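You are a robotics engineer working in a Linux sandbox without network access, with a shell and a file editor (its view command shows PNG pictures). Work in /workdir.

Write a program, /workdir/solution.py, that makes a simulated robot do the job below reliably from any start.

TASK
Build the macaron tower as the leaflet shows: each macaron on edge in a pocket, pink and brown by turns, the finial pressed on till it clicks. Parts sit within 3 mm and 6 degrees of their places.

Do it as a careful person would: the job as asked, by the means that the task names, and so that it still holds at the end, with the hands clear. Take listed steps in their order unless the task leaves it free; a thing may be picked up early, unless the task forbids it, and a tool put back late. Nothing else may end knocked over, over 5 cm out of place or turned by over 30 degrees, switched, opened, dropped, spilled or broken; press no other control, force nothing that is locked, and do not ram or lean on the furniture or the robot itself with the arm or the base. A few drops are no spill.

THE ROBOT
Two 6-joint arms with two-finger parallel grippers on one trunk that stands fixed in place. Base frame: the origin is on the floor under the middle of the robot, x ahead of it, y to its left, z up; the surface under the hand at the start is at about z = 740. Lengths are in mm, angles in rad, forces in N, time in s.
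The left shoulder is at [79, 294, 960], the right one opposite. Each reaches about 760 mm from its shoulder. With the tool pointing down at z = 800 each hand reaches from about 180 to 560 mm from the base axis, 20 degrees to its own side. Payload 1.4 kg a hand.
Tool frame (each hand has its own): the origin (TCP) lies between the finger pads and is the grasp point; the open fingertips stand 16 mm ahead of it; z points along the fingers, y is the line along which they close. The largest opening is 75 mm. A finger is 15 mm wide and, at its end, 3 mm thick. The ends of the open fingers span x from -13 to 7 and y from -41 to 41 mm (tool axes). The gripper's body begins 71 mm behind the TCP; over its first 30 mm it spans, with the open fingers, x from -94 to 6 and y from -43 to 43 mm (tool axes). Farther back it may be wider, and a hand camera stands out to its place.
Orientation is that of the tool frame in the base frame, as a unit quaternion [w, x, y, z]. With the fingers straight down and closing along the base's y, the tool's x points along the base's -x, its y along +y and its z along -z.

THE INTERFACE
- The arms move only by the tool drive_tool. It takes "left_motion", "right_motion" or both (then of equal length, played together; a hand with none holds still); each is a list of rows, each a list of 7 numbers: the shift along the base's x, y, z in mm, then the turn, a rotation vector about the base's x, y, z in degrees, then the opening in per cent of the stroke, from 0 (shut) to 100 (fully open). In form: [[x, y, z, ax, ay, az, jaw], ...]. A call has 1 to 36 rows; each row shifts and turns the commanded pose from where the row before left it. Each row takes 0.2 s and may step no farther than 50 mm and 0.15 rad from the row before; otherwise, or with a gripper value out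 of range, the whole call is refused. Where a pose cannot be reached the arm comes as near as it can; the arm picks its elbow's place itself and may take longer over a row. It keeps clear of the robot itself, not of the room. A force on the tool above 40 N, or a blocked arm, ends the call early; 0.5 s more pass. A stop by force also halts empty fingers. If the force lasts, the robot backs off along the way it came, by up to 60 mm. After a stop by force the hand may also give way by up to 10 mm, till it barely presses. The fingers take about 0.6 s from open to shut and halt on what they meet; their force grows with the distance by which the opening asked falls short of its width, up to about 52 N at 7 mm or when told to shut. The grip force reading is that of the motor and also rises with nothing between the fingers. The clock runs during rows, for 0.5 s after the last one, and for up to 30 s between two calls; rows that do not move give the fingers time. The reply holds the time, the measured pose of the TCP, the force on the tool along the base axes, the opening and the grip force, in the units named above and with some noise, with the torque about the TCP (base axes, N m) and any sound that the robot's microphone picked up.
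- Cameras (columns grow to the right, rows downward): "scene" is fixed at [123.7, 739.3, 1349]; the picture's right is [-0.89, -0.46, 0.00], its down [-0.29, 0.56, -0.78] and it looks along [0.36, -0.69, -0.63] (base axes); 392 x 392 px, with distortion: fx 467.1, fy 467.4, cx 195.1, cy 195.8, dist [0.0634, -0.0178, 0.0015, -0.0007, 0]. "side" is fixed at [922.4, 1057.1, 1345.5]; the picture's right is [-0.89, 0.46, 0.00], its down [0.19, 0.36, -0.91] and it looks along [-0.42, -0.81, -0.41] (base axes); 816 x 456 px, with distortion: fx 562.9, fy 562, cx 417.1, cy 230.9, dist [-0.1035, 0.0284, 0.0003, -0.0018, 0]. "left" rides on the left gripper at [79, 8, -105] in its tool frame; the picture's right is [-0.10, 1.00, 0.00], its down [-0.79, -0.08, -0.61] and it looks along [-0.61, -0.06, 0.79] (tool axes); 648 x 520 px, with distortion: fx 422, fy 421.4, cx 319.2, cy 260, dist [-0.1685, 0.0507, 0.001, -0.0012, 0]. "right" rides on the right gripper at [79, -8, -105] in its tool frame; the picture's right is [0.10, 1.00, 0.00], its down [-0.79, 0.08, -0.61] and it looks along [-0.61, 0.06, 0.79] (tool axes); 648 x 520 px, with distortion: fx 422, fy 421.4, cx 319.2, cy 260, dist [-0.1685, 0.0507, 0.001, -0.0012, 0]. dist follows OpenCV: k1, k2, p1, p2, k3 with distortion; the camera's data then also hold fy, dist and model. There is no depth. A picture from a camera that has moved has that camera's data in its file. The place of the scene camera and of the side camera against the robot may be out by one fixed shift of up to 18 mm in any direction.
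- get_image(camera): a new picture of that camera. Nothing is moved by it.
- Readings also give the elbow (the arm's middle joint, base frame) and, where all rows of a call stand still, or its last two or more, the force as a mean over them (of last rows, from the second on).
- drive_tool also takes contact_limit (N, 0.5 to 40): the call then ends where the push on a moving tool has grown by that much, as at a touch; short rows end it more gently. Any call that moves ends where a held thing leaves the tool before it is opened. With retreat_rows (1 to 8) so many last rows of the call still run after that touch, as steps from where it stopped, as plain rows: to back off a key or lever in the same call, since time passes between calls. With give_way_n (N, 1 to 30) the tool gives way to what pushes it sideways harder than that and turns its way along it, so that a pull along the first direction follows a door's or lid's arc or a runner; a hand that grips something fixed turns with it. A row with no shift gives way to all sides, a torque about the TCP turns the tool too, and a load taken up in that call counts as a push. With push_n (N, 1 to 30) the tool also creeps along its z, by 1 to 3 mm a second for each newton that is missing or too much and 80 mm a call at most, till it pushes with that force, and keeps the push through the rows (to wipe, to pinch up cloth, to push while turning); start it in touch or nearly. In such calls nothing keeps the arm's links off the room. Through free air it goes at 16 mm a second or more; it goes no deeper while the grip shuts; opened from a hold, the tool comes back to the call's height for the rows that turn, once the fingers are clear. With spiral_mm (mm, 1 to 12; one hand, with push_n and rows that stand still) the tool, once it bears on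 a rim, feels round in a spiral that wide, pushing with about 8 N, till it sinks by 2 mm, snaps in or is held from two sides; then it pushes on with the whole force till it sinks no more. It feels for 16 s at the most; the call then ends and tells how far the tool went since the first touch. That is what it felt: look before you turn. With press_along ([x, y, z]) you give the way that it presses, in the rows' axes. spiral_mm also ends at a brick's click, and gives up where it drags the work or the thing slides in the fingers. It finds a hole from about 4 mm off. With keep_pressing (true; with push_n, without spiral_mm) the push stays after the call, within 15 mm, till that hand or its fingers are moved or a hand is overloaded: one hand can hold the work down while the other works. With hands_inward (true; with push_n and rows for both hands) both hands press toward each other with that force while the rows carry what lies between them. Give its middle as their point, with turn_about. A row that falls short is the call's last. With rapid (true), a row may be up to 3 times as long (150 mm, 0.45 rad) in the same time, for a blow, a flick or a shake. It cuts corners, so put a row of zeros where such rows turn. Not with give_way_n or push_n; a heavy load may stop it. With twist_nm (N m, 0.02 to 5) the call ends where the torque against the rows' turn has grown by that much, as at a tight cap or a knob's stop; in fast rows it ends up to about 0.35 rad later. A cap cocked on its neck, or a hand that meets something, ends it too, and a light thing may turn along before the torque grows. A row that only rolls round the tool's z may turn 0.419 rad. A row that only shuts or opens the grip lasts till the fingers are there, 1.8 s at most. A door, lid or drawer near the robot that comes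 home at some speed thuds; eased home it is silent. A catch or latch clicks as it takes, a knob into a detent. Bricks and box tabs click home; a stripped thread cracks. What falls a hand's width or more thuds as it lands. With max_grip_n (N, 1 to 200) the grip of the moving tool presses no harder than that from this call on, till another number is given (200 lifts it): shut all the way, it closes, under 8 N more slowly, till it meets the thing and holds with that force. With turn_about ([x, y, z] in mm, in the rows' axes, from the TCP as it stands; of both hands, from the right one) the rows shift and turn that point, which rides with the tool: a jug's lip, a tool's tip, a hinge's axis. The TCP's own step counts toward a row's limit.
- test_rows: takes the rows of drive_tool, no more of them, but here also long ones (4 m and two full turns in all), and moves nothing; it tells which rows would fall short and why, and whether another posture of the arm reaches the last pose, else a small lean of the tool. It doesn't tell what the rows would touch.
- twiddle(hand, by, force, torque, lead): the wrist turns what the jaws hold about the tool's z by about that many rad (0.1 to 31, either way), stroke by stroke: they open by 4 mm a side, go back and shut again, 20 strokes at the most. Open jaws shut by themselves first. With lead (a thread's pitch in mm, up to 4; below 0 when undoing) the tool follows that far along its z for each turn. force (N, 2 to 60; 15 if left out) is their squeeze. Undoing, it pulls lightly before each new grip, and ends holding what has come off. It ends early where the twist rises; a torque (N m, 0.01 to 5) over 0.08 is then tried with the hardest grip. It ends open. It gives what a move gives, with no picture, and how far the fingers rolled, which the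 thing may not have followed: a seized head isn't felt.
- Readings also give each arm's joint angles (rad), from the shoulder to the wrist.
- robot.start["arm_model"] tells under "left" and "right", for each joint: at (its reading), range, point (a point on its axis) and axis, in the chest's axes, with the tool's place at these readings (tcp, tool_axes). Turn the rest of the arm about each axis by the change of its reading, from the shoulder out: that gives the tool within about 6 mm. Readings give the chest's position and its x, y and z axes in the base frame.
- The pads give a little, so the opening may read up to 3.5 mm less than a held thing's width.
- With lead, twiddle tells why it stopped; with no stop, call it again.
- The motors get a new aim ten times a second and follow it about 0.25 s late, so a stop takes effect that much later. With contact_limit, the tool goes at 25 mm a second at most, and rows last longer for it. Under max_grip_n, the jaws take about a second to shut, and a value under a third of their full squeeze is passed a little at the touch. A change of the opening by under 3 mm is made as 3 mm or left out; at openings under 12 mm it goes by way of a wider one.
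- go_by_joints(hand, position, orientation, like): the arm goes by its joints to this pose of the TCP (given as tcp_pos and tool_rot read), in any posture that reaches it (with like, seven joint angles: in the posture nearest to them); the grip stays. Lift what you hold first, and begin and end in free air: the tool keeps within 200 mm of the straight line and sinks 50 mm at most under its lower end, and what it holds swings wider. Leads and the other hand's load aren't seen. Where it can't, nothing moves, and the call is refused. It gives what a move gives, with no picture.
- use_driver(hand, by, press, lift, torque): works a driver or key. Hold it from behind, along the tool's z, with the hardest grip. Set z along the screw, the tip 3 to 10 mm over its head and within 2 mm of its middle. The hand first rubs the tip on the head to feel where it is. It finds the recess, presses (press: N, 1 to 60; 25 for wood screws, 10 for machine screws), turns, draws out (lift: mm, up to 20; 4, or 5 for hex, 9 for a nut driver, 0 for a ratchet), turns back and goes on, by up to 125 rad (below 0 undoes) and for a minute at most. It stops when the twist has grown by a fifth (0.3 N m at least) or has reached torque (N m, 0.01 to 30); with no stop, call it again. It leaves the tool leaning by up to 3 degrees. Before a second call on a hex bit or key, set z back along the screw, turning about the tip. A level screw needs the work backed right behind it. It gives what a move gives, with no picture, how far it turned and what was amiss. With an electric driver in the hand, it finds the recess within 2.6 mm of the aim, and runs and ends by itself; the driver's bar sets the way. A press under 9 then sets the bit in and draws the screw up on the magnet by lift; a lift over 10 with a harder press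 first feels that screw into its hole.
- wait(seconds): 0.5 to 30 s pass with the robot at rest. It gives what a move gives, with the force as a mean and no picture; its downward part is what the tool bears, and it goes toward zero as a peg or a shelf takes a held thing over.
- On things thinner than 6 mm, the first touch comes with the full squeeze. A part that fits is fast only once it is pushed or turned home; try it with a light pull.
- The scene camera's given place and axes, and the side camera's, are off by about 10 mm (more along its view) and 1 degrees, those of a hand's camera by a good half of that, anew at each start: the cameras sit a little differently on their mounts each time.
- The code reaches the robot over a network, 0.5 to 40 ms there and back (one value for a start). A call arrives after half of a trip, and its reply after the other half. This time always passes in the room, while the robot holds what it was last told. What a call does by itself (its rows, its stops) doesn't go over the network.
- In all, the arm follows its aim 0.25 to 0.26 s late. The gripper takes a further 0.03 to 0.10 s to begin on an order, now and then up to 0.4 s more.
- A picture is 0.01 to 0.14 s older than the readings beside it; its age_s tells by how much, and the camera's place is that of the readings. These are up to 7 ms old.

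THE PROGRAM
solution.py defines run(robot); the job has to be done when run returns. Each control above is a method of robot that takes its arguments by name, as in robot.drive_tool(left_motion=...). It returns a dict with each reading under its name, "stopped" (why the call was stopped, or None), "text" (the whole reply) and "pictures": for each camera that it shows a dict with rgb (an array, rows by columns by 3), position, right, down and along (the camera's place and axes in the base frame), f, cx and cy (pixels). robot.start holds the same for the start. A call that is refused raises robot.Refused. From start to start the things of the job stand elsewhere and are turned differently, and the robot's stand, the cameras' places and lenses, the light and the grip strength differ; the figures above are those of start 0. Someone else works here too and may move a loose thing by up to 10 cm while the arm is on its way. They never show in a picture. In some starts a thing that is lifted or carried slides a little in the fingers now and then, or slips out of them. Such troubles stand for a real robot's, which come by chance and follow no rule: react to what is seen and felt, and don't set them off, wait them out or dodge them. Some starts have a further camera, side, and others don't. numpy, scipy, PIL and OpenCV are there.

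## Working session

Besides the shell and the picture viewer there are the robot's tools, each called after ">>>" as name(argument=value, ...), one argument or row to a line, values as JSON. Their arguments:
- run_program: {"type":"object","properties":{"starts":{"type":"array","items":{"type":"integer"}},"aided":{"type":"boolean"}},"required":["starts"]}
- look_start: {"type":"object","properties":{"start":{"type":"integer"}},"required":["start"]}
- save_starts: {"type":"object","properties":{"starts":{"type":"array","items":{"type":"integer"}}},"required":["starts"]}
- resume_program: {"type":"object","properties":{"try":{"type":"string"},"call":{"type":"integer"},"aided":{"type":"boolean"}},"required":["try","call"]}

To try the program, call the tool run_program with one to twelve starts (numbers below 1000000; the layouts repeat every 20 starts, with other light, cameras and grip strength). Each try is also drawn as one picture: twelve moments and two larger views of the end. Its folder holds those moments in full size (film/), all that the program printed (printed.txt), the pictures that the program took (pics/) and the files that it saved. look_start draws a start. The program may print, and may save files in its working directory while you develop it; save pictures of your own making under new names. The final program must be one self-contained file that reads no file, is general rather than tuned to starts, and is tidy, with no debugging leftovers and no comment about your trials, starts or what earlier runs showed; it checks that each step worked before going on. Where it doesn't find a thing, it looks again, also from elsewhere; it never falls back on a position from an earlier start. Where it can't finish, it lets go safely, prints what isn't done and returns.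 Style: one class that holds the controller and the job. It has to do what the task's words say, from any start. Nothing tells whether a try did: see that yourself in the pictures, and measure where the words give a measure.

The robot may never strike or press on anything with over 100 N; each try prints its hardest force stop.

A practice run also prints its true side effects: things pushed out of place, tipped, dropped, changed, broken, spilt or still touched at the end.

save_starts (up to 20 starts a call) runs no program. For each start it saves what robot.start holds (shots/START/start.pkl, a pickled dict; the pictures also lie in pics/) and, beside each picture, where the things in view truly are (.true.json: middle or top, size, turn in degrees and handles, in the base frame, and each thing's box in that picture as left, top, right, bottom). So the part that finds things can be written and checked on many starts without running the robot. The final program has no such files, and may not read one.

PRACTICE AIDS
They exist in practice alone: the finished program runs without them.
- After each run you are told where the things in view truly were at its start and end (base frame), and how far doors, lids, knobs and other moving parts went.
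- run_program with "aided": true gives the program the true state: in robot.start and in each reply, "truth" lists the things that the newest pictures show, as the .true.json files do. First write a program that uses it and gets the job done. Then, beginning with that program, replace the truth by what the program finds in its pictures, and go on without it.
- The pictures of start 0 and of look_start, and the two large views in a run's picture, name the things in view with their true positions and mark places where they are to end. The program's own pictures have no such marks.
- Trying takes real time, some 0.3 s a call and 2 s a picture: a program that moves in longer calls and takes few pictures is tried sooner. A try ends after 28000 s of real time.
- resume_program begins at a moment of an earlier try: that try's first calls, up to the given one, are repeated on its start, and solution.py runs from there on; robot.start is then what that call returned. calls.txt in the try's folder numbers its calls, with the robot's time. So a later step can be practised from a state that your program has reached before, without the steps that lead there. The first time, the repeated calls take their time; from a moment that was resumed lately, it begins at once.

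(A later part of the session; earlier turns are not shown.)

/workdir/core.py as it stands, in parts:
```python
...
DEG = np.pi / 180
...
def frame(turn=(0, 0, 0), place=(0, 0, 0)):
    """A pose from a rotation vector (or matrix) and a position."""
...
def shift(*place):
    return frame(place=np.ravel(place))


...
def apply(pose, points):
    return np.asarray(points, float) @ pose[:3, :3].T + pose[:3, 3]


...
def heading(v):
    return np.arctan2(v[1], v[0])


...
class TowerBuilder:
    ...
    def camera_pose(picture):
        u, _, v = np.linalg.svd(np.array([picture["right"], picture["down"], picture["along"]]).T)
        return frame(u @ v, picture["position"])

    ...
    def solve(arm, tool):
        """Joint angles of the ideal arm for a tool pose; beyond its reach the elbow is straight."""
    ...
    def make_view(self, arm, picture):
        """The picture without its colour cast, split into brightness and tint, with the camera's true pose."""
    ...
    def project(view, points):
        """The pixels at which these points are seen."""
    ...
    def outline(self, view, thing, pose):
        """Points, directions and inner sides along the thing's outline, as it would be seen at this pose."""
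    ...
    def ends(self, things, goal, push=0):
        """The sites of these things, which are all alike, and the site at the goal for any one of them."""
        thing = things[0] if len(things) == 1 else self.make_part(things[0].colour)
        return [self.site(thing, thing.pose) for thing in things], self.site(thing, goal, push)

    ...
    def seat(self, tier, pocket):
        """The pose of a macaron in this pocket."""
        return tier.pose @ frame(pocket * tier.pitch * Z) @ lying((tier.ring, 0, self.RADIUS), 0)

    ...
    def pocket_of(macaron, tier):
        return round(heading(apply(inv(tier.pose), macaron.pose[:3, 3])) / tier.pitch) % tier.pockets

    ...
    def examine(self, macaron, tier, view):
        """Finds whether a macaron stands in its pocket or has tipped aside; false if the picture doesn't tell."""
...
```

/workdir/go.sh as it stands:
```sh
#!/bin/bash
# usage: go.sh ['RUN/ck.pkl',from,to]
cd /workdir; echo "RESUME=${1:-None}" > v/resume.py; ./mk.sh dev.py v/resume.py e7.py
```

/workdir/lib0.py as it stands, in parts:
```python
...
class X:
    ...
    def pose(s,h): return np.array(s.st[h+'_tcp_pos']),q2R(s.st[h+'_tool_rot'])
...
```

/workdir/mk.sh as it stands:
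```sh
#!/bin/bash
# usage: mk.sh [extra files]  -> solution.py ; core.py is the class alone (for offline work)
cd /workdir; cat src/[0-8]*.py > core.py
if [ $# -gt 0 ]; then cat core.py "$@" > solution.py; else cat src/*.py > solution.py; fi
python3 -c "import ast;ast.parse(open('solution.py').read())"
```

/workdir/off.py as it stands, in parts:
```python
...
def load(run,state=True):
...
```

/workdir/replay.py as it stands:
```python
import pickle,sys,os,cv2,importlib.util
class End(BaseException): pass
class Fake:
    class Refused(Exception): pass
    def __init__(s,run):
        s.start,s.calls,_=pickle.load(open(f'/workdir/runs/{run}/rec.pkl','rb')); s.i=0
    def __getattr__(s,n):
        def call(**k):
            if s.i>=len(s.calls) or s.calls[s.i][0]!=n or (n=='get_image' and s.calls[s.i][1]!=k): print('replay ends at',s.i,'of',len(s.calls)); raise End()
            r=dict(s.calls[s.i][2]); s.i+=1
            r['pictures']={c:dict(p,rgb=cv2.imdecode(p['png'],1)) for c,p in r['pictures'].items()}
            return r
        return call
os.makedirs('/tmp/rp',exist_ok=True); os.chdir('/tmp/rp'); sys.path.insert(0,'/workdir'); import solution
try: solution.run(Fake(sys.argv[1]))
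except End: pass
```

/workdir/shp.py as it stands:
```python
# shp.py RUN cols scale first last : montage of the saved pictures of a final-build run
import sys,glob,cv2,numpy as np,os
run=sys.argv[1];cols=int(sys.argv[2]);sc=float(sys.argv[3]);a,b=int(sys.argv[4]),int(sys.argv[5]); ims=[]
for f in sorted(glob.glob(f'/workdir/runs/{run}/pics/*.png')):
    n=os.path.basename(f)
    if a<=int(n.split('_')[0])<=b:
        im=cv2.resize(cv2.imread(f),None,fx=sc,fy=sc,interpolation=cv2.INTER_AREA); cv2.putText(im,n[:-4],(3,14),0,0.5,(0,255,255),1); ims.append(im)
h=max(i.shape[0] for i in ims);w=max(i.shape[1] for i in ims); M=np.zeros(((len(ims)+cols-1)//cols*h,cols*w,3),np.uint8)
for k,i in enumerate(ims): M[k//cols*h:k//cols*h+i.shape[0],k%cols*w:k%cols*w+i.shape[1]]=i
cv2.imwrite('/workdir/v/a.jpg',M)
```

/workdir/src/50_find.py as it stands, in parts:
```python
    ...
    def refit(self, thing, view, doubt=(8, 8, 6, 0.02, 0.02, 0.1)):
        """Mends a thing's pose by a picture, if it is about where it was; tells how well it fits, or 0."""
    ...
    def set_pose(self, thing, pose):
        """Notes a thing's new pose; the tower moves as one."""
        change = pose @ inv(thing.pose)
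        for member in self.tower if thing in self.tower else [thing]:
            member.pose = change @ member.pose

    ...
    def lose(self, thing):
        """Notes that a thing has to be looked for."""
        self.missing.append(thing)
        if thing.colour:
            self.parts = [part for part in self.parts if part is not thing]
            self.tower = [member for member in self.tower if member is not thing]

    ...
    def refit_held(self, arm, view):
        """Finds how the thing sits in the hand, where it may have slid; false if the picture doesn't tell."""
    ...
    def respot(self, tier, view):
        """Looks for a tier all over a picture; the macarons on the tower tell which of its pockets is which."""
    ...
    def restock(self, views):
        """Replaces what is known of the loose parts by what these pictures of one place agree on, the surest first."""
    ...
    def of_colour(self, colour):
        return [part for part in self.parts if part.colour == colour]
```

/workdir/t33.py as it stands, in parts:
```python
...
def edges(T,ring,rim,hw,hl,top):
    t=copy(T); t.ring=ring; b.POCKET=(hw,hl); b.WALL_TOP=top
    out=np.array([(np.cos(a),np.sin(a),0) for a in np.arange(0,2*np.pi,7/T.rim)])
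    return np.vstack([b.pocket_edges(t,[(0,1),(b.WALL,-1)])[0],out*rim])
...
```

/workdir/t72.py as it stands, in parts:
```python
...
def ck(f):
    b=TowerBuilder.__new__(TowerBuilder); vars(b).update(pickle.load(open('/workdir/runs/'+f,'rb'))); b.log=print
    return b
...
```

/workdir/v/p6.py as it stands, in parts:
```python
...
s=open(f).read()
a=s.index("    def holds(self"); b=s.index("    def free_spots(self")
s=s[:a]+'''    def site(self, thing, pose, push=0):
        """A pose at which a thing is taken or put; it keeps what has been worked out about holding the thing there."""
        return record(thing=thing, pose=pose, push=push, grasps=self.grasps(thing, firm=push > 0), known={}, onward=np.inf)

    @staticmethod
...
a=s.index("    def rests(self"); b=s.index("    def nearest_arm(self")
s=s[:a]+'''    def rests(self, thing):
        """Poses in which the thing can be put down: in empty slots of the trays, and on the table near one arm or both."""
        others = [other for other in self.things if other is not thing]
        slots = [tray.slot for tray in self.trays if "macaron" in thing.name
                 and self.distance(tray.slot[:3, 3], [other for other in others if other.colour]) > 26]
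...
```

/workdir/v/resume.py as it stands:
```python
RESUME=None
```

View /workdir/v/b.jpg

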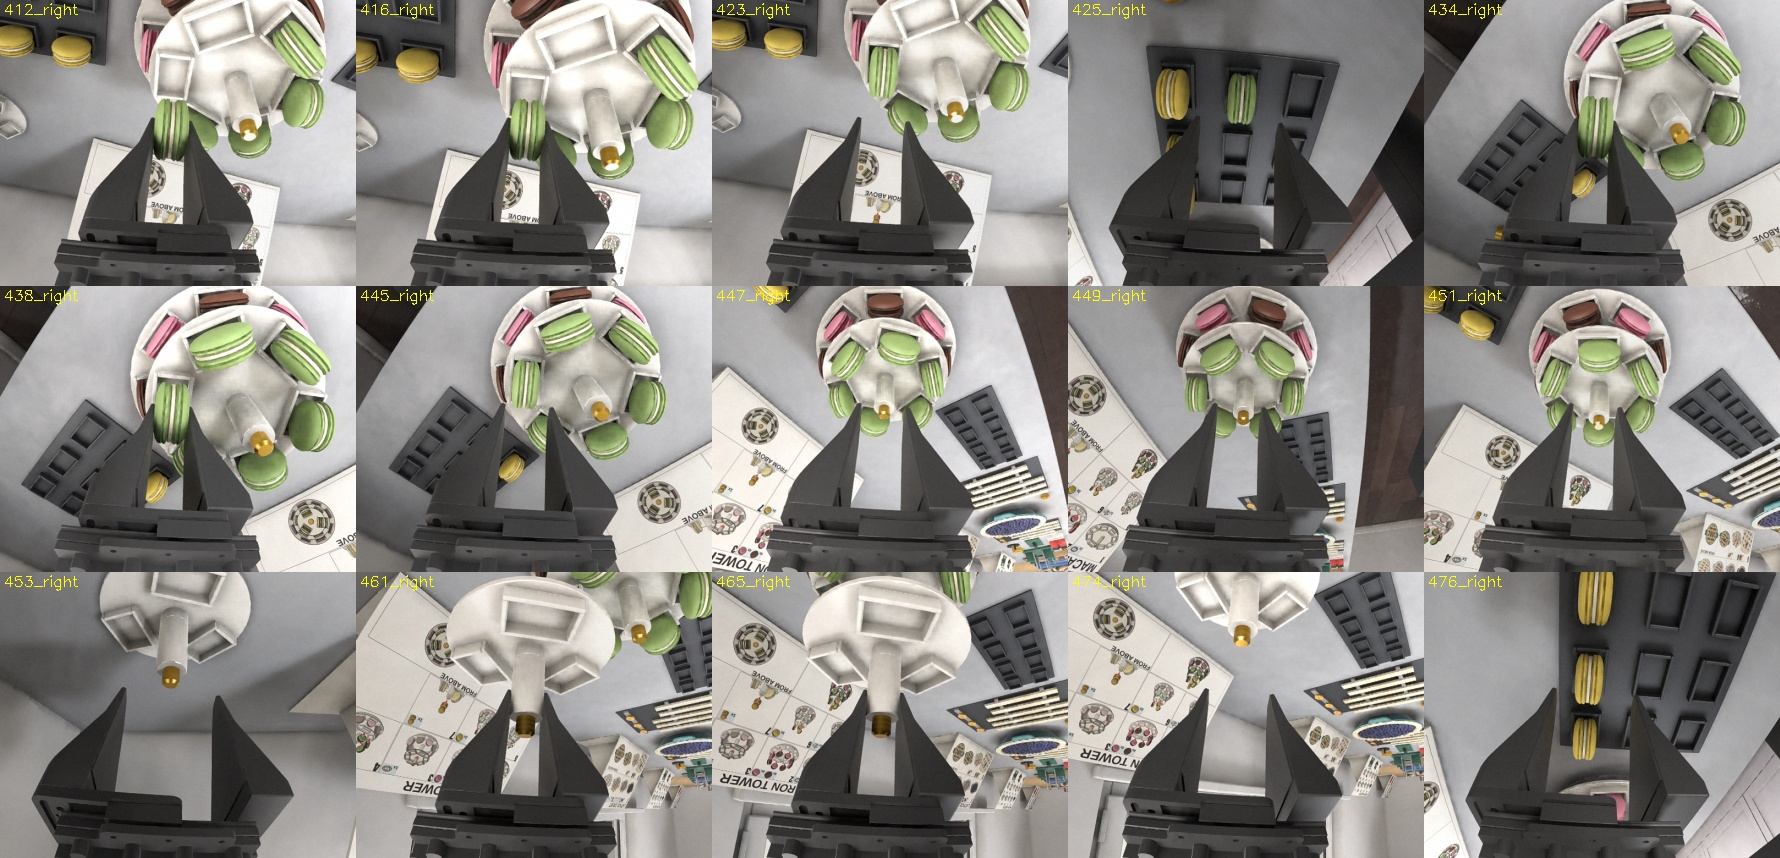

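View /workdir/v/a.jpg

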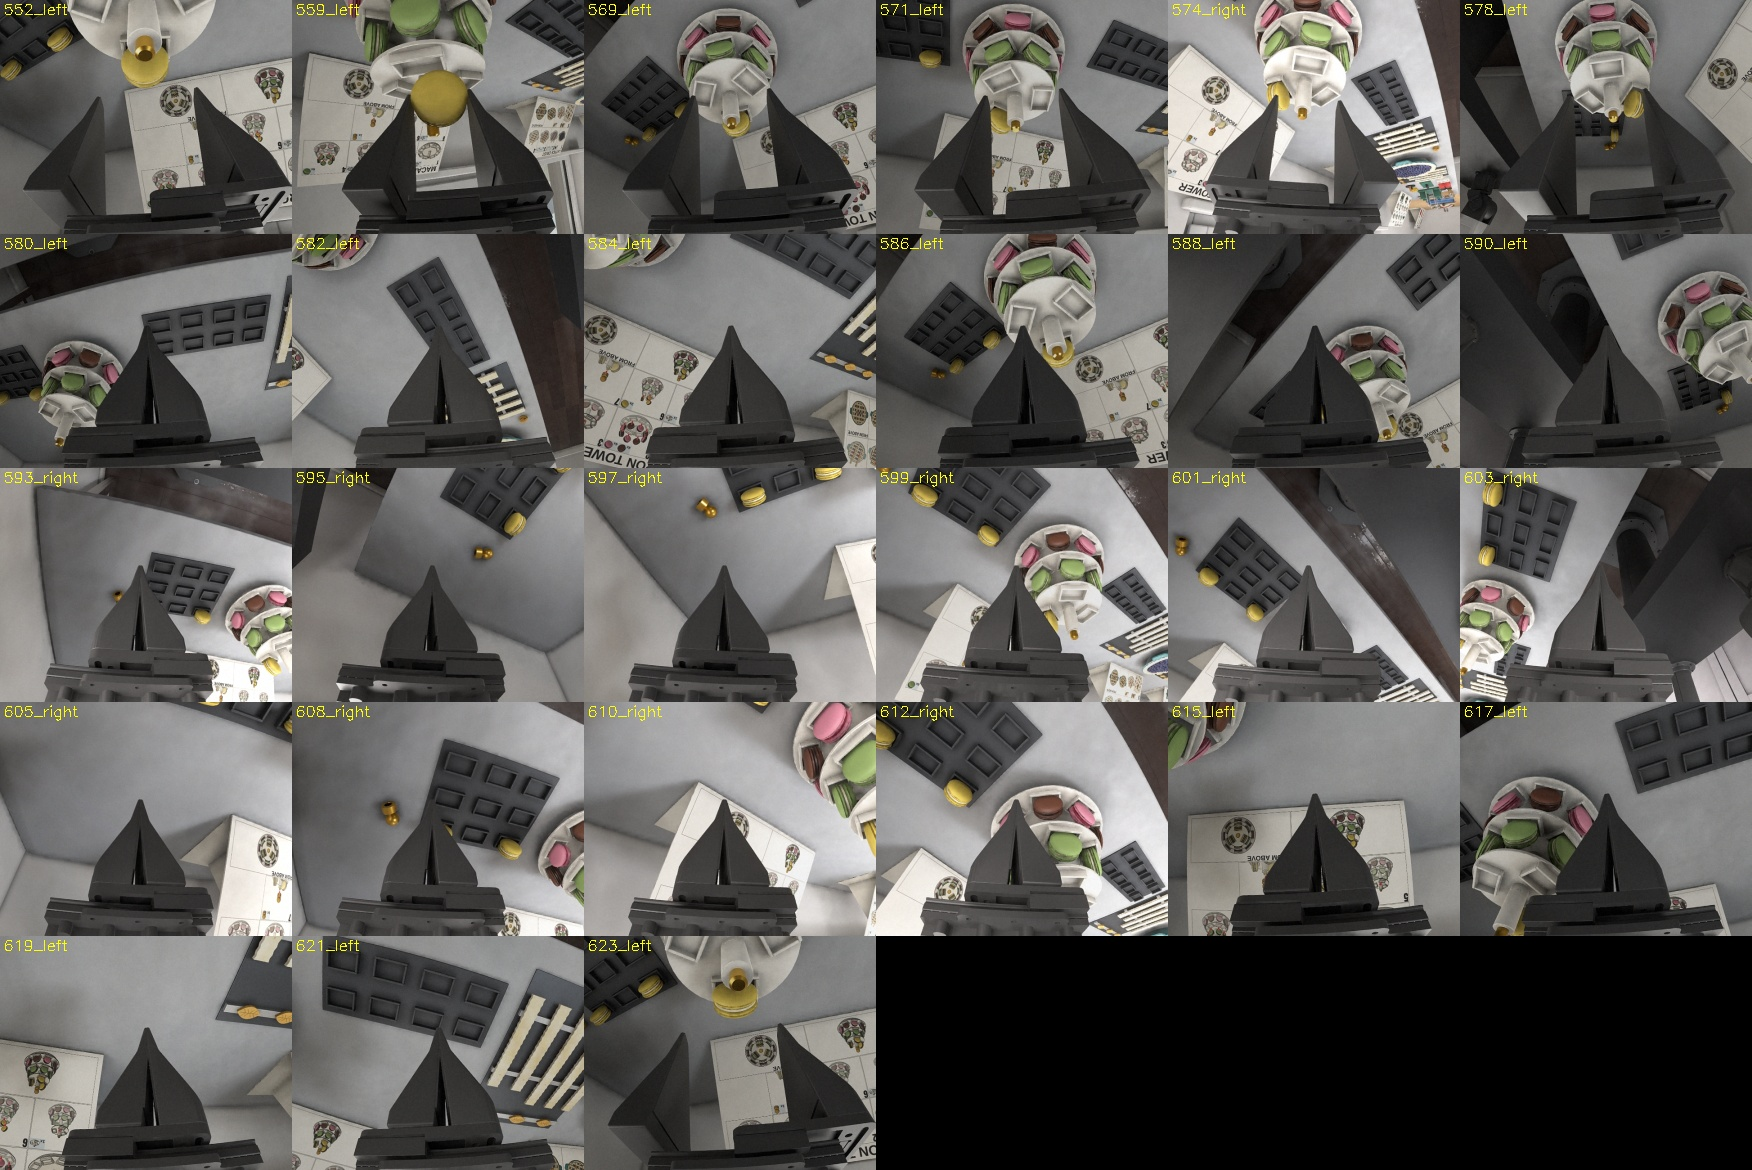

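```bash
cd /workdir && cat > ends.py <<'E'
# ends.py PREFIX : last hand picture of each try
import sys,glob,cv2,numpy as np,os
ims=[]
for d in sorted(glob.glob(f'/workdir/runs/{sys.argv[1]}_start*')):
    f=sorted(glob.glob(d+'/pics/*.png'),key=lambda f:int(os.path.basename(f).split('_')[0]))[-1]
    im=cv2.imread(f)[0:330,130:520].copy(); cv2.putText(im,d.split('start')[1],(3,14),0,0.5,(0,255,255),1); ims.append(im)
cols=4;h,w=ims[0].shape[:2]; M=np.zeros(((len(ims)+cols-1)//cols*h,cols*w,3),np.uint8)
for k,i in enumerate(ims): M[k//cols*h:k//cols*h+h,k%cols*w:k%cols*w+w]=i
cv2.imwrite('/workdir/v/a.jpg',M)
E
python3 ends.py 045
```

```text
(no output)
```

View /workdir/v/a.jpg

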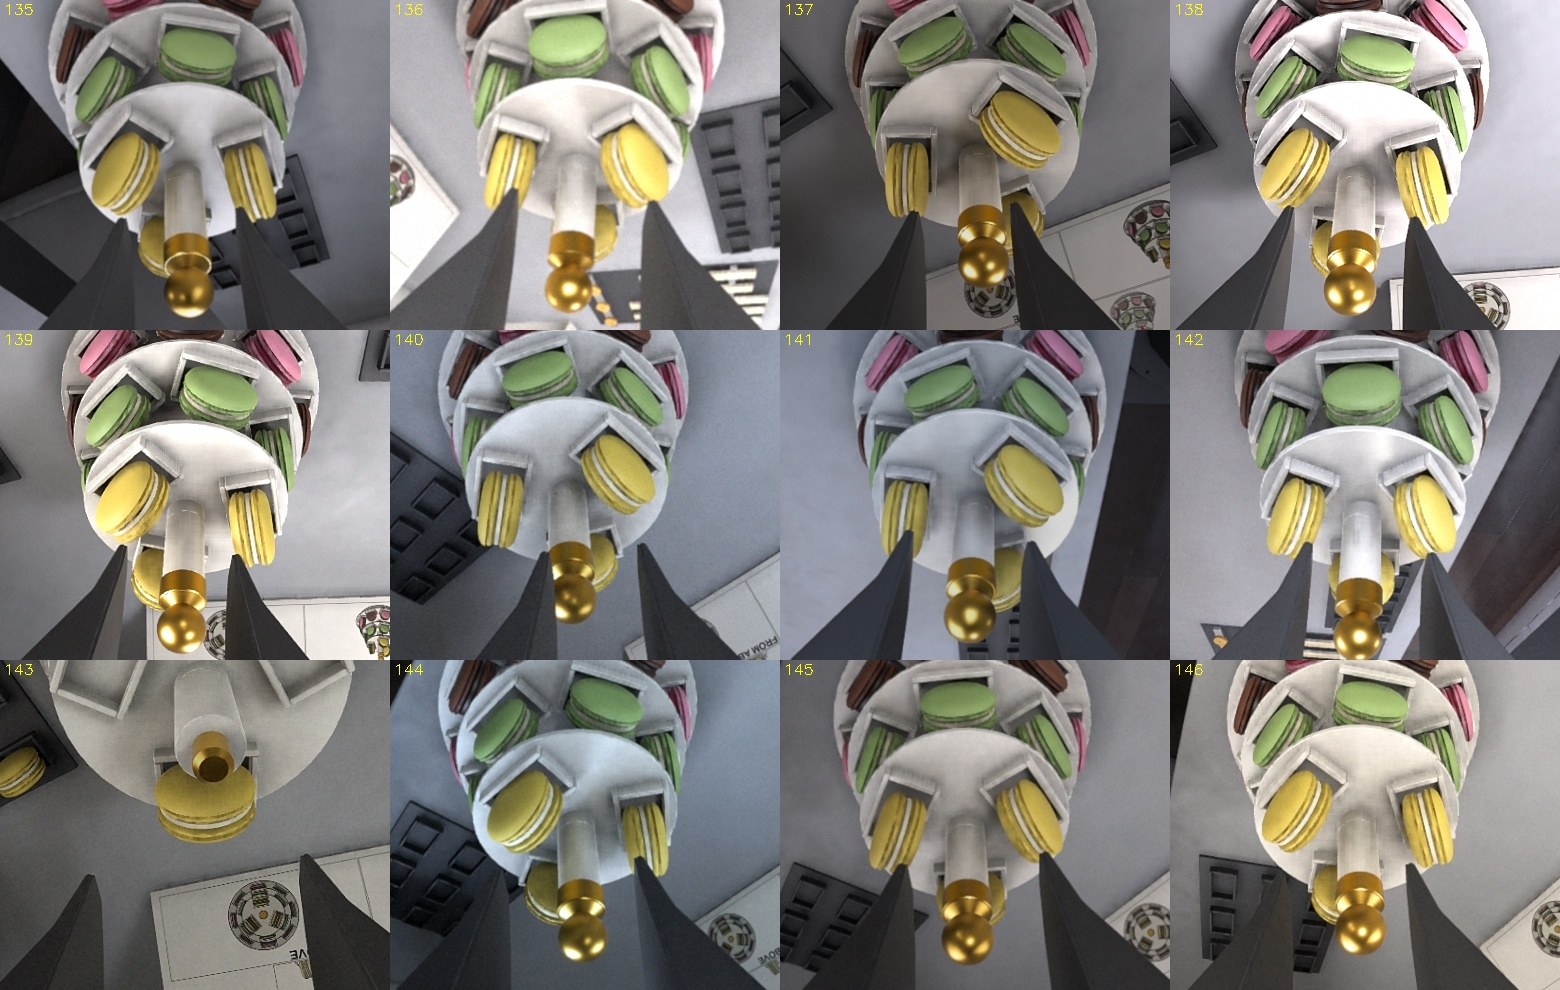

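```bash
cd /workdir && cp solution.py old/final_045.py && ./go.sh && cat dev.py e7.py | head -90
```

```text
# ---- development only
import pickle, time, sys, traceback
np.set_printoptions(precision=2,suppress=True,linewidth=200)
class Rec:
    def __init__(s,robot):
        s.r=robot; s.Refused=robot.Refused; s.start=robot.start; s.calls=[]; s.f=open('log.txt','w'); s.pics=0; s.base=0; s.clock=0
    def log(s,*a): print('[%d p%d %.0fs]'%(len(s.calls),s.pics,s.clock),*[('%.2f'%x if isinstance(x,(float,np.floating)) else x) for x in a],file=s.f,flush=True)
    def __getattr__(s,n):
        f=getattr(s.r,n)
        def call(**k):
            r=f(**k)
            c={a:b for a,b in r.items() if a not in('pictures',)}
            c['pictures']={cn:{a:b for a,b in p.items() if a!='rgb'} for cn,p in r.get('pictures',{}).items()}
            for cn,p in r.get('pictures',{}).items():
                s.pics+=1; c['pictures'][cn]['png']=cv2.imencode('.png',p['rgb'],[cv2.IMWRITE_PNG_COMPRESSION,1])[1]
            s.calls.append((n,k,c)); s.clock=r.get('clock',s.clock)
            odd=[l for l in r['text'].split('\n') if l and not l.startswith(('left_','right_','clock','chest','taken','left joints allow','right joints allow'))]
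            odd=[l for l in odd if 'joints allow' not in l]
            if odd and n!='get_image': s.log('TEXT',odd)
            return r
        return call
    def save(s,b=None):
        st=None if b is None else dict(arms={a.name:(a.errors,a.eye) for a in b.arms},table=b.table,things=[(t.name,t.colour,t.pose) for t in b.tiers+b.parts],full={k:v for k,v in vars(b).items() if k not in('robot','log','reply') and not callable(v)})
        pickle.dump((s.start,s.calls,st),open('rec.pkl','wb'))
def check(b,tag):
    d={k:v for k,v in vars(b).items() if k not in('robot','log','reply') and not callable(v)}
    pickle.dump(d,open('ck_%s_%d.pkl'%(tag,len(b.robot.calls)+b.robot.base),'wb'))
def restore(robot,f):
    R=Rec(robot); b=TowerBuilder.__new__(TowerBuilder); vars(b).update(pickle.load(open('/workdir/runs/'+f,'rb'))); b.robot=R; b.log=R.log; b.reply=robot.start
    R.base=int(f.split('_')[-1][:-4])
    for t in b.trays:
        if not hasattr(t,'slot'): t.slot=t.pose@lying(24.5*Z,0)
    b.clicked=False; b.home=getattr(b,'home',None)
    for k,t in enumerate(b.tiers):
        n=b.make_tier(t.name); n.pose=t.pose; n.identity=t.identity; vars(t).update(vars(n))
    for p in b.parts:
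        if p.colour=='gold': n=b.make_part('gold',p.pose); n.identity=p.identity; vars(p).update(vars(n))
    if not hasattr(b,'shunned'):
        b.way=None; b.shunned=[]
        b.parts=[b.make_part('gold',p.pose+shift(0,0,b.table+11.5-p.pose[2,3])-np.eye(4)) if p.colour=='gold' else p for p in b.parts]
    return R,b
def make(robot):
    R=Rec(robot); b=TowerBuilder(R); b.log=R.log; return R,b
NAMES=['survey','centre','large','stackm','medium','stacks','small','crown','last']
def run(robot):
    spec=RESUME
    R,b=restore(robot,spec[0]) if spec else make(robot)
    try:
        for name,step in list(zip(NAMES,b.steps()))[spec[1] if spec else 0:spec[2] if spec else 9]:
            b.insist(*step[1:])
            b.log('DONE',name,b.tiers[0].pose[:3,3])
            check(b,name)
        for a in b.arms: b.park(a)
        print('BUILT')
    except Exception: b.log(traceback.format_exc()); print('EXC')
    finally: R.save(b)
```

>>> run_program(
  starts=[143],
  aided=false,
)

```text
start 143: the program ran to its end; ended at 1387 s after 660 calls; force stops 0; side effects: none; picture: runs/046_start143/film.png
truly, at the start (base frame, mm): large tier middle [452.0, 101.0, 785.0], turned -75.0 degrees; pink macaron middle [348.0, 285.0, 765.0], turned -91.0 degrees; brown macaron middle [404.0, 284.0, 765.0], turned -91.0 degrees; pink macaron middle [348.0, 351.0, 765.0], turned -91.0 degrees; brown macaron middle [404.0, 350.0, 765.0], turned -91.0 degrees; pink macaron middle [349.0, 417.0, 765.0], turned -91.0 degrees; brown macaron middle [405.0, 416.0, 765.0], turned -91.0 degrees; pink macaron middle [350.0, 483.0, 765.0], turned -91.0 degrees; brown macaron middle [406.0, 482.0, 765.0], turned -91.0 degrees; medium tier middle [543.0, 345.0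, 774.0], turned -95.0 degrees; green macaron middle [418.0, -205.0, 765.0], turned -89.0 degrees; green macaron middle [417.0, -139.0, 765.0], turned -89.0 degrees; green macaron middle [415.0, -73.0, 765.0], turned -89.0 degrees; green macaron middle [362.0, -207.0, 765.0], turned -89.0 degrees; green macaron middle [361.0, -141.0, 765.0], turned -89.0 degrees; green macaron middle [359.0, -75.0, 765.0], turned -89.0 degrees
truly, at the end (base frame, mm): large tier middle [425.0, 93.0, 785.0], turned -81.0 degrees; pink macaron middle [380.0, 33.0, 787.0], turned 144.0 degrees; brown macaron middle [501.0, 104.0, 787.0], turned 100.0 degrees; pink macaron middle [487.0, 48.0, 787.0], turned 54.0 degrees; brown macaron middle [412.0, 167.0, 787.0], turned 9.0 degrees; pink macaron middle [363.0, 137.0, 787.0], turned -126.0 degrees; brown macaron middle [351.0, 79.0, 787.0], turned 100.0 degrees; pink macaron middle [467.0, 155.0, 787.0], turned 144.0 degrees; brown macaron middle [438.0, 19.0, 787.0], turned -170.0 degrees; medium tier middle [424.0, 93.0, 852.0], turned 55.0 degrees; green macaron middle [372.0, 71.0, 843.0], turned 115.0 degrees; green macaron middle [377.0, 124.0, 843.0], turned -125.0 degrees; green macaron middle [475.0, 115.0, 843.0], turned -65.0 degrees; green macaron middle [418.0, 38.0, 843.0], turned 175.0 degrees; green macaron middle [431.0, 148.0, 843.0], turned -5.0 degrees; green macaron middle [472.0, 61.0, 843.0], turned -125.0 degrees
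BUILT
```

```bash
cd /workdir && grep -n "TROUBLE\|DONE\|STUDIED\|TEXT\|RESULT" runs/046_start143/log.txt | cut -c1-220; cat off.py; cat t72.py | head -20
```

```text
14:[49 p22 109s] DONE survey [448.19  97.15 768.1 ]
20:[61 p24 142s] DONE centre [419.84  87.99 769.79]
30:[82 p28 177s] RESULT [-0.52 -0.55  1.27] [-0.99  0.23]
40:[104 p32 218s] RESULT [-1.07 -3.09  0.85] [-2.02  2.17]
50:[125 p36 255s] RESULT [-2.13  2.92 -1.26] [1.05 1.05]
54:[133 p37 270s] TEXT ['stopped in row 7 (left hand): the held thing left the tool; the commanded pose is now the measured one']
55:[133 p37 270s] TROUBLE the left arm was stopped: stopped in row 7 (left hand): the held thing left the tool; the commanded pose is now the measured one
57:[140 p40 282s] STUDIED [400.95 316.06 762.1 ] [('b', [403.0, 414.0, 764.0], 80), ('b', [438.0, 354.0, 755.0], 11)] []
67:[160 p44 343s] RESULT [-2.28  0.65 -1.11] [-0.86  0.11]
70:[162 p45 349s] TROUBLE the brown macaron isn't where it was
93:[168 p48 363s] STUDIED [392.49 414.35 764.83] [('g', [399.0, 607.0, 766.0], 74), ('g', [578.0, 591.0, 749.0], 75)] []
103:[189 p52 426s] RESULT [-0.99  3.41 -1.11] [2.22 1.71]
113:[209 p56 457s] RESULT [ 0.48  2.17 -0.96] [-1.33  0.43]
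123:[229 p60 486s] RESULT [-0.06 -0.02 -0.68] [ 0.64 -0.29]
133:[249 p64 516s] RESULT [-0.42 -0.71 -1.24] [0.77 0.25]
136:[251 p65 518s] RESULT [-0.7  -0.08  1.84] [ 1.   -0.24]
139:[251 p65 518s] RESULT [-0.95  1.48 -0.4 ] [-4.52 -1.6 ]
141:[251 p65 518s] RESULT [-0.46  0.74 -0.45] [-0.06 -0.  ]
143:[251 p65 518s] RESULT [-1.74  2.92 -1.  ] [2.86 0.71]
145:[251 p65 518s] RESULT [ 0.17  2.11 -0.84] [ 0.62 -0.13]
147:[251 p65 518s] RESULT [-0.72  0.33 -0.69] [-0.76 -0.01]
149:[251 p65 518s] RESULT [ 0.48 -1.26 -1.13] [0.01 0.19]
154:[255 p67 532s] RESULT [-1.12 -2.15  1.39] [0.71 0.79]
155:[255 p67 532s] DONE large [420.34  86.55 769.35]
176:[306 p74 602s] DONE stackm [420.79  87.31 769.47]
186:[326 p78 629s] RESULT [0.09 1.81 0.91] [-1.05  0.18]
196:[346 p82 658s] RESULT [ 0.15  0.68 -0.91] [-1.59  0.26]
206:[367 p86 695s] RESULT [-0.16 -1.52 -0.58] [ 4.5  -0.46]
216:[387 p90 723s] RESULT [-0.55 -0.68  0.64] [ 0.27 -0.09]
226:[407 p94 753s] RESULT [ 0.05 -1.03 -0.95] [-0.4  -0.37]
236:[428 p98 786s] RESULT [-0.55 -1.91  1.08] [-0.89 -0.61]
239:[430 p99 791s] RESULT [-1.25  3.84  1.48] [0.22 0.08]
242:[430 p99 791s] RESULT [-1.45  0.13  1.32] [44.42 -0.79]
244:[430 p99 791s] RESULT [-1.32 -0.79  1.04] [ 0.68 -0.64]
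246:[430 p99 791s] RESULT [ 0.14 -1.46 -1.24] [ 0.03 -0.49]
248:[430 p99 791s] RESULT [-0.77 -2.89  0.41] [-0.36  0.2 ]
255:[437 p102 809s] RESULT [-0.14 -0.22 -0.67] [-1.97  0.45]
258:[439 p103 816s] TROUBLE the green macaron isn't where it was
261:[445 p106 831s] STUDIED [424.35 149.04 845.29] [('g', [399.0, 607.0, 766.0], 74), ('g', [578.0, 591.0, 749.0], 75)] []
264:[447 p107 865s] RESULT [0.42 2.06 1.01] [-2.4   0.02]
266:[447 p107 865s] RESULT [-0.53  0.92 -0.07] [-0.5  -0.14]
268:[447 p107 865s] RESULT [ 0.84 -1.81 -0.84] [0.11 0.73]
270:[447 p107 865s] RESULT [-1.03 -1.68  0.87] [-0.01 -0.15]
272:[447 p107 865s] RESULT [-0.15 -0.23 -0.45] [-0.85 -0.48]
275:[449 p108 868s] RESULT [0.5  2.06 1.04] [-2.58  0.09]
277:[449 p108 868s] RESULT [-0.47  1.03  0.03] [-0.42 -0.01]
279:[449 p108 868s] RESULT [ 2.31 -2.58 -1.7 ] [-1.17 -0.75]
281:[449 p108 868s] RESULT [-0.99 -1.59  1.  ] [ 0.02 -0.27]
283:[449 p108 868s] RESULT [ 0.19 -0.04 -0.88] [-2.04  0.34]
285:[449 p108 868s] RESULT [-1.27 -0.44 -0.52] [ 3.12 -1.5 ]
286:[449 p108 868s] DONE medium [419.78  88.57 769.17]
291:[458 p109 892s] TEXT ['heard: thud', 'stopped in row 10 (right hand): the held thing left the tool; the commanded pose is now the measured one']
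292:[458 p109 892s] TROUBLE the right arm was stopped: stopped in row 10 (right hand): the held thing left the tool; the commanded pose is now the measured one
307:[483 p114 927s] DONE stacks [417.2   88.04 768.66]
317:[503 p118 955s] RESULT [-0.29  2.87 -1.01] [-0.27 -0.42]
327:[523 p122 985s] RESULT [-1.92 -0.41 -0.85] [-1.51  0.18]
337:[544 p126 1022s] RESULT [-1.76 -0.01 -0.75] [-0.54  1.76]
340:[546 p127 1027s] RESULT [-2.09  4.02 -1.03] [0.06 0.39]
343:[546 p127 1027s] RESULT [-1.09 -2.68 -1.65] [-0.06  0.91]
350:[553 p130 1042s] RESULT [-0.57 -1.49 -0.89] [-0.66  0.78]
351:[553 p130 1042s] DONE small [420.43  88.17 768.92]
354:[555 p131 1071s] TROUBLE the finial isn't where it was
358:[561 p134 1084s] STUDIED [398.9  606.6  765.74] [('g', [578.0, 591.0, 749.0], 75), ('g', [405.0, 559.0, 747.0], 81)] []
361:[563 p135 1117s] TROUBLE the finial isn't where it was
368:[569 p138 1131s] STUDIED [405.04 558.84 746.57] [('y', [582.0, 583.0, 758.0], 16)] []
369:[575 p141 1152s] STUDIED [582.18 582.7  757.69] [] []
393:[647 p153 1360s] TEXT ['heard: snap']
396:[650 p153 1364s] DONE crown [420.15  89.87 768.8 ]
400:[652 p154 1366s] RESULT [-2.86  0.04 -1.69] [3.3  1.74]
402:[652 p154 1366s] RESULT [ 0.05 -1.49 -1.13] [-4.03  2.6 ]
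409:[659 p157 1383s] RESULT [-2.06  2.78 -1.2 ] [0.14 1.23]
410:[659 p157 1383s] DONE last [418.48  90.28 769.68]
import pickle,cv2,numpy as np,types,sys
import core
from core import *
np.set_printoptions(precision=2,suppress=True,linewidth=200)
def load(run,state=True):
    start,calls,st=pickle.load(open(f'runs/{run}/rec.pkl','rb'))
    if state and st and 'full' in st:
        b=TowerBuilder.__new__(TowerBuilder); vars(b).update(st['full']); b.robot=types.SimpleNamespace(start=start)
    else:
        b=TowerBuilder(types.SimpleNamespace(start=start))
        if state and st:
            for a in b.arms: a.errors,a.eye=st['arms'][a.name]
            b.table=st['table']
    b.log=print
    b.st=st; b.calls=calls
    return b
def getview(b,i):
    n,k,r=b.calls[i]; cam=k['camera']; p=dict(r['pictures'][cam]); p['rgb']=cv2.imdecode(p['png'],1)
    a=b.left if cam=='left' else b.right
    for j in range(i,-1,-1):
        if cam+'_width' in b.calls[j][2]: a.width=b.calls[j][2][cam+'_width'];break
    a.q=b.solve(a,b.camera_pose(p)@inv(a.mount)); v=b.make_view(a,p); v.rgb=p['rgb']; v.i=i; return v
def pics(b): return [i for i,c in enumerate(b.calls) if c[0]=='get_image' and c[1]['camera'] in('left','right')]
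import sys,pickle,time,itertools
from core import *
np.set_printoptions(precision=2,suppress=True,linewidth=200)
def ck(f):
    b=TowerBuilder.__new__(TowerBuilder); vars(b).update(pickle.load(open('/workdir/runs/'+f,'rb'))); b.log=print
    return b
if __name__=='__main__':
  for f in sys.argv[1:]:
    b=ck(f); tier=b.tiers[2]; fin=b.loose('gold')[0]
    goal=tier.pose @ shift(0, 0, b.COLUMN_TOP + b.FINIAL / 2)
    print(f,goal[:3,3],goal[:3,2],fin.pose[:3,3],fin.pose[:3,2],b.table, len(b.shunned))
    for arm in b.arms:
        print(arm.name,arm.errors[:6], norm((goal[:3,3]-arm.base)[:2]))
        for g in b.grasps(fin,True):
            h=b.holds(arm,fin,goal,g,30,30)
            if h and g.dislike==0:
                fh=b.free_hold(arm,fin,goal,g.width+6,[copy(o) for o in h])
                print('  ',np.arctan2(g.pose[0,2],g.pose[2,2])/DEG,len(h),round(h[0].cost,1),h[0].postures[0],fh and round(fh.cost,1))
    for rest in b.rests(fin):
        w=b.plan([fin],goal,rest,60,30); print(rest[:3,3],rest[:3,2],w and w.cost)
```

```bash
cd /workdir && python3 shp.py 045_start143 3 1 507 525; ls runs/046_start143/*.pkl; grep -n "core" mk.sh go.sh replay.py | head
```

```text
runs/046_start143/ck_centre_61.pkl
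runs/046_start143/ck_crown_650.pkl
runs/046_start143/ck_large_255.pkl
runs/046_start143/ck_last_659.pkl
runs/046_start143/ck_medium_449.pkl
runs/046_start143/ck_overf_640.pkl
runs/046_start143/ck_overm_267.pkl
runs/046_start143/ck_overs_471.pkl
runs/046_start143/ck_small_553.pkl
runs/046_start143/ck_stackm_306.pkl
runs/046_start143/ck_stacks_483.pkl
runs/046_start143/ck_survey_49.pkl
runs/046_start143/rec.pkl
mk.sh:2:# usage: mk.sh [extra files]  -> solution.py ; core.py is the class alone (for offline work)
mk.sh:3:cd /workdir; cat src/[0-8]*.py > core.py
mk.sh:4:if [ $# -gt 0 ]; then cat core.py "$@" > solution.py; else cat src/*.py > solution.py; fi
```

View /workdir/v/a.jpg

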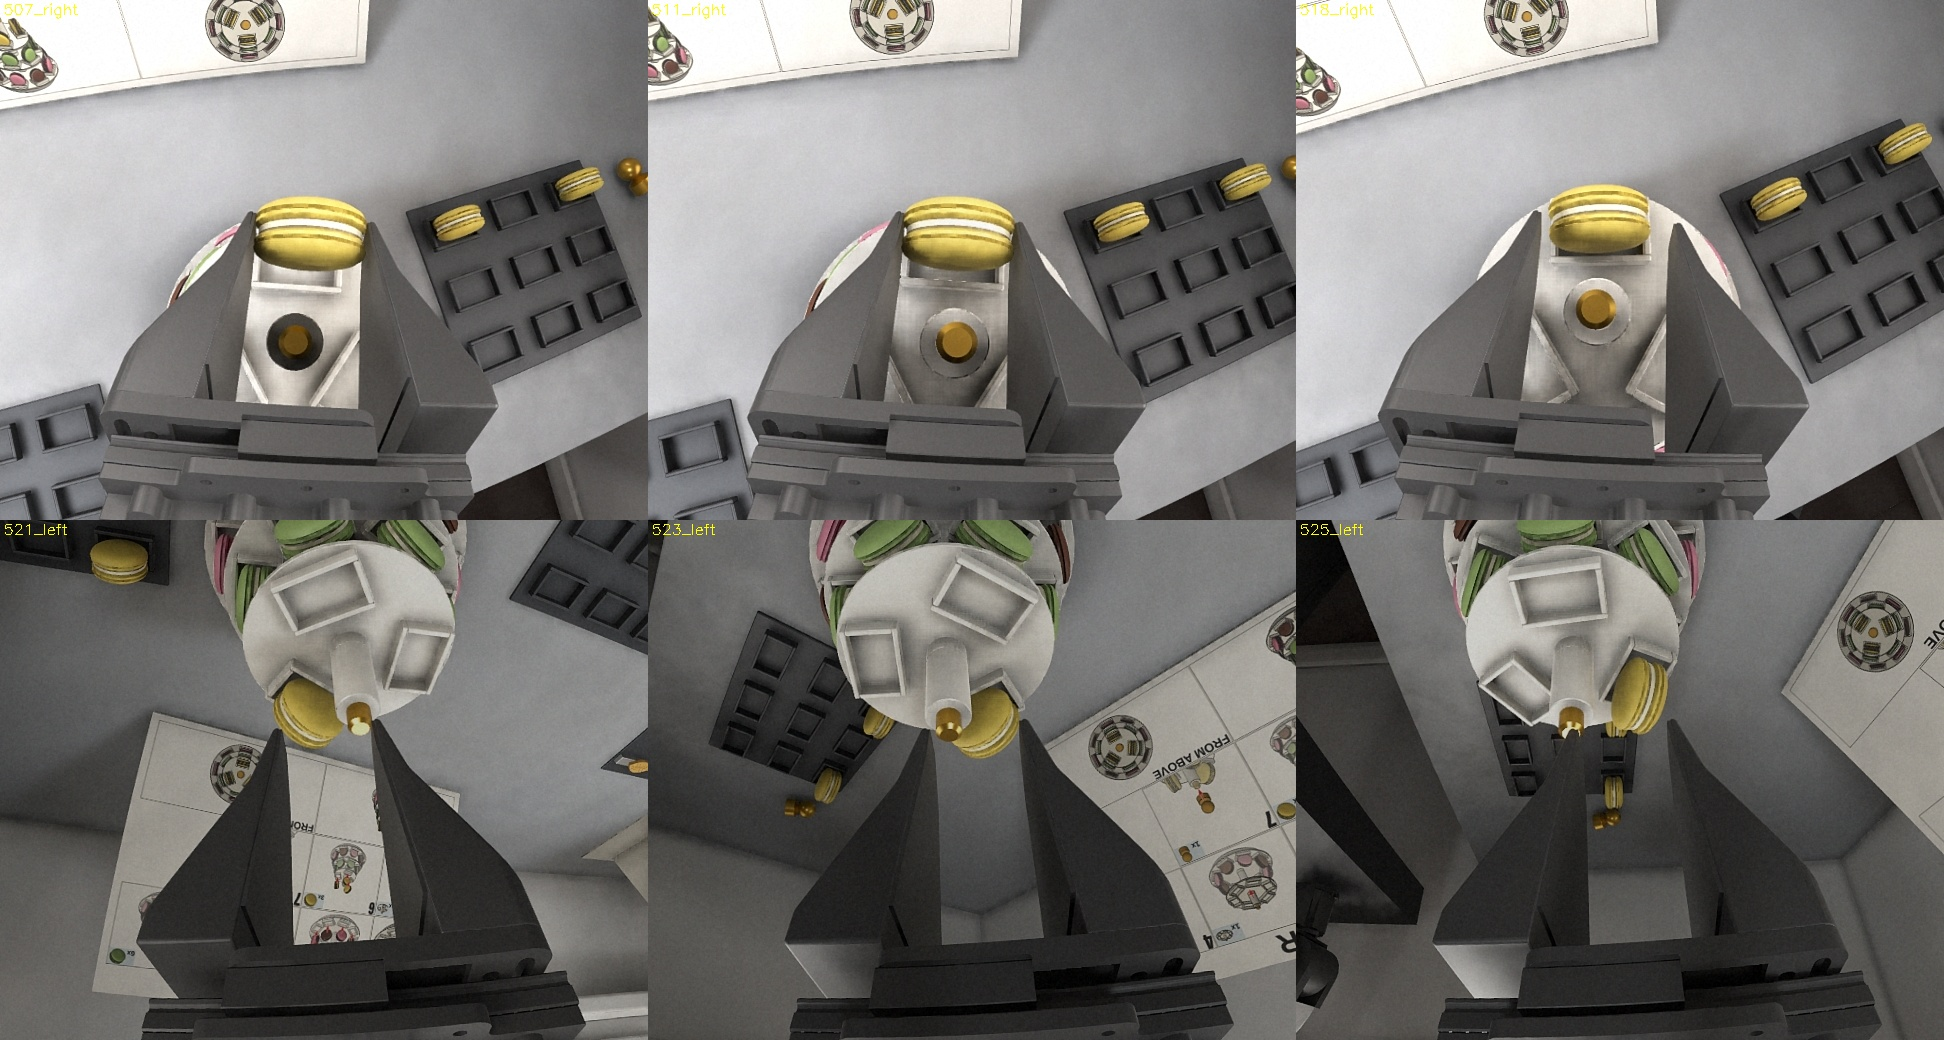

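```bash
cd /workdir && export OMP_NUM_THREADS=1 && cat > t88.py <<'E'
import json,glob
from off import *
from t72 import ck
def pv(b,run,n,width):
    f=glob.glob(f'runs/{run}/pics/{n:03d}_*.png')[0]; p=json.load(open(f[:-4]+'.json')); p['rgb']=cv2.imread(f)[...,::-1].copy()
    a=b.left if 'left' in f else b.right; a.width=width
    a.q=b.solve(a,b.camera_pose(p)@inv(a.mount)); v=b.make_view(a,p); v.rgb=p['rgb']; return v
def draw(b,v,things,name):
    im=v.rgb[...,::-1].copy()
    for t in things:
        pts=b.outline(v,t,t.pose)[0] if t.colour else apply(t.pose,t.edges[0])
        for p in b.project(v,pts): cv2.circle(im,tuple(int(x) for x in p.round()),0,(0,0,255) if t.colour else (255,0,0),1)
    cv2.putText(im,name,(3,14),0,0.5,(0,255,255),1); return im
if __name__=='__main__':
    b=ck('046_start143/ck_stacks_483.pkl'); R='045_start143'; s=b.tiers[2]
    b.set_pose(s,shift(8,-6,0)@s.pose)
    v=pv(b,R,474,42); print(b.respot(s,v),s.pose[:3,3],s.pose[:3,2],heading(s.pose[:,0])/DEG)
    v=pv(b,R,521,30); keep=s.pose.copy(); print(b.respot(s,v),s.pose[:3,3],s.pose[:3,2],heading(s.pose[:,0])/DEG); left=s.pose.copy()
    b.set_pose(s,keep)
    ims=[]
    m=sorted(b.of_colour('yellow'),key=lambda p:p.pose[1,3])[1]
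    for n,w in ((507,40),(511,40),(518,48)):
        v=pv(b,R,n,w); k=max(range(3),key=lambda k:b.seat(s,k)[0,3]); m.pose=b.seat(s,k)
        if n<518: b.right.held=m; b.right.grasp=frame(-0.8*Y,(-1,0,7)); b.refit_held(b.right,v)
        else: b.right.held=None
        print(n,b.refit(s,v),s.pose[:3,3],s.pose[:3,2]); m.pose=b.seat(s,k)
        if n==518: print(b.examine(m,s,v),m in b.tower)
        ims.append(draw(b,v,[s,m],str(n)))
    b.lose(m)
    V=[pv(b,R,n,30) for n in (521,523,525)]
    print(b.refit(s,V[-1]),s.pose[:3,3],s.pose[:3,2]); b.restock(V)
    for p in b.of_colour('yellow')+b.of_colour('gold'):
        k=b.pocket_of(p,s); print(p.colour,p.pose[:3,3],getattr(p,'merit',0),(inv(b.seat(s,k))@p.pose)[:3,3],(inv(b.seat(s,k))@p.pose)[:2,2]/DEG)
    ims+=[draw(b,v,[s]+b.of_colour('yellow'),'') for v in V]
    cv2.imwrite('v/a.jpg',np.vstack([np.hstack(ims[:3]),np.hstack(ims[3:])]))
E
python3 t88.py
```

```text
spot small tier 33 0.43805993 [469.3   13.06 883.08]
spot small tier 94 1.0 [415.43  86.1  881.09]
refit small tier 94 1.0 [-0. -0.  0. -0.  0.  0.]
True [415.43  86.1  881.09] [0.01 0.   1.  ] -21.348331483092764
spot small tier 31 0.3550349 [374.16 -21.84 883.27]
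spot small tier 24 0.2859806 [482.4   30.69 882.98]
spot small tier 16 0.2186802 [421.66 268.75 883.72]
spot small tier 38 0.47130227 [622.99 138.53 880.29]
spot small tier 29 0.34621143 [661.64 120.84 880.89]
False [415.43  86.1  881.09] [0.01 0.   1.  ] -21.348331483092764
held yellow macaron 19 0.54285717 [-4.9  -0.12 -4.68  0.   -1.09 -0.07] 40
held yellow macaron 4 0.14022113 [-2.87 -0.23  1.41  0.03  0.5  -0.19] 40
held yellow macaron 15 0.21415512 [ 0.2  -0.05 12.94  0.05 -0.05  0.29] 40
held yellow macaron 19 0.24590912 [ 9.32 -0.16  1.71 -0.17  0.15 -0.41] 40
held yellow macaron 20 0.5714286 [-7.06 -0.01 -0.88 -0.   -1.04 -0.11] 40
refit small tier 48 0.8287376 [-1.6   4.04  4.19  1.85 -0.39  0.09]
507 0.8287376 [413.83  90.14 885.28] [ 0.   -0.03  1.  ]
held yellow macaron 18 0.51428574 [-5.   -0.09 -4.52 -0.   -0.92 -0.06] 40
held yellow macaron 8 0.20047186 [-0.67  0.23 -0.61  0.14  0.43  0.18] 40
held yellow macaron 17 0.23890495 [ 1.07  0.06 11.96 -0.19 -0.21 -0.98] 40
held yellow macaron 15 0.2059777 [ 7.92 -0.12  3.53  0.01  0.5  -0.2 ] 40
held yellow macaron 20 0.5714286 [-6.47  0.01 -1.91 -0.02 -1.38 -0.07] 40
refit small tier 37 0.67104775 [-1.79 -2.53 -2.38 -2.68  0.47  0.49]
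511 0.67104775 [412.03  87.61 882.9 ] [0.01 0.01 1.  ]
refit small tier 14 0.22272255 [-1.1  -3.21  3.28  3.37 -1.84 -1.72]
518 0.0 [412.03  87.61 882.9 ] [0.01 0.01 1.  ]
examine yellow macaron [(69, 0.72), (49, 0.47), (41, 0.47)]
False False
refit small tier 18 0.16547053 [ 1.71 -5.15 -1.93  0.92  2.51  1.53]
0.0 [412.03  87.61 882.9 ] [0.01 0.01 1.  ]
rival 0.7 yellow [468.29  69.85 901.68] 60.49488232639592 0.5839999505805309
rival 0.7 gold [469.99  71.44 897.69] 82.01669268469792 0.47832492669931237
rival 0.7 gold [447.84  63.23 915.42] 64.2688531499818 0.45921680201654846
rival 0.7 gold [470.59  77.55 900.68] 84.04146727299168 0.4520646996773485
rival 0.5 yellow [468.4  69.2 901. ] 60.079603784755086 0.5880632171106502
rival 0.5 gold [445.68  67.26 921.84] 34.161343129575066 0.5239434772067599
yellow [ 469.87 -212.47  764.27] 0.8768472906403941 [ 143.01 -257.96  121.97] [-0.5  21.01]
yellow [467.28 -75.46 766.82] 0.7531413151667669 [ 138.45 -130.84   70.95] [-0.15 20.71]
yellow [468.4  69.2 901. ] 0.5880632171106502 [ 2.11  2.45 20.16] [-29.15  22.1 ]
gold [ 462.86 -293.84  748.44] 92.02367 [160.13 326.89 160.54] [-0.6  14.45]
gold [398.9  606.6  765.74] 0.5872924468096565 [130.03 -71.7  476.86] [-14.59  49.54]
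gold [577.57 590.99 749.04] 0.5787747789929797 [ 145.17 -245.75  432.99] [ 13.35 -28.92]
gold [445.68  67.26 921.84] 0.5239434772067599 [-18.46  -7.78  -0.48] [-47.52  12.4 ]
```

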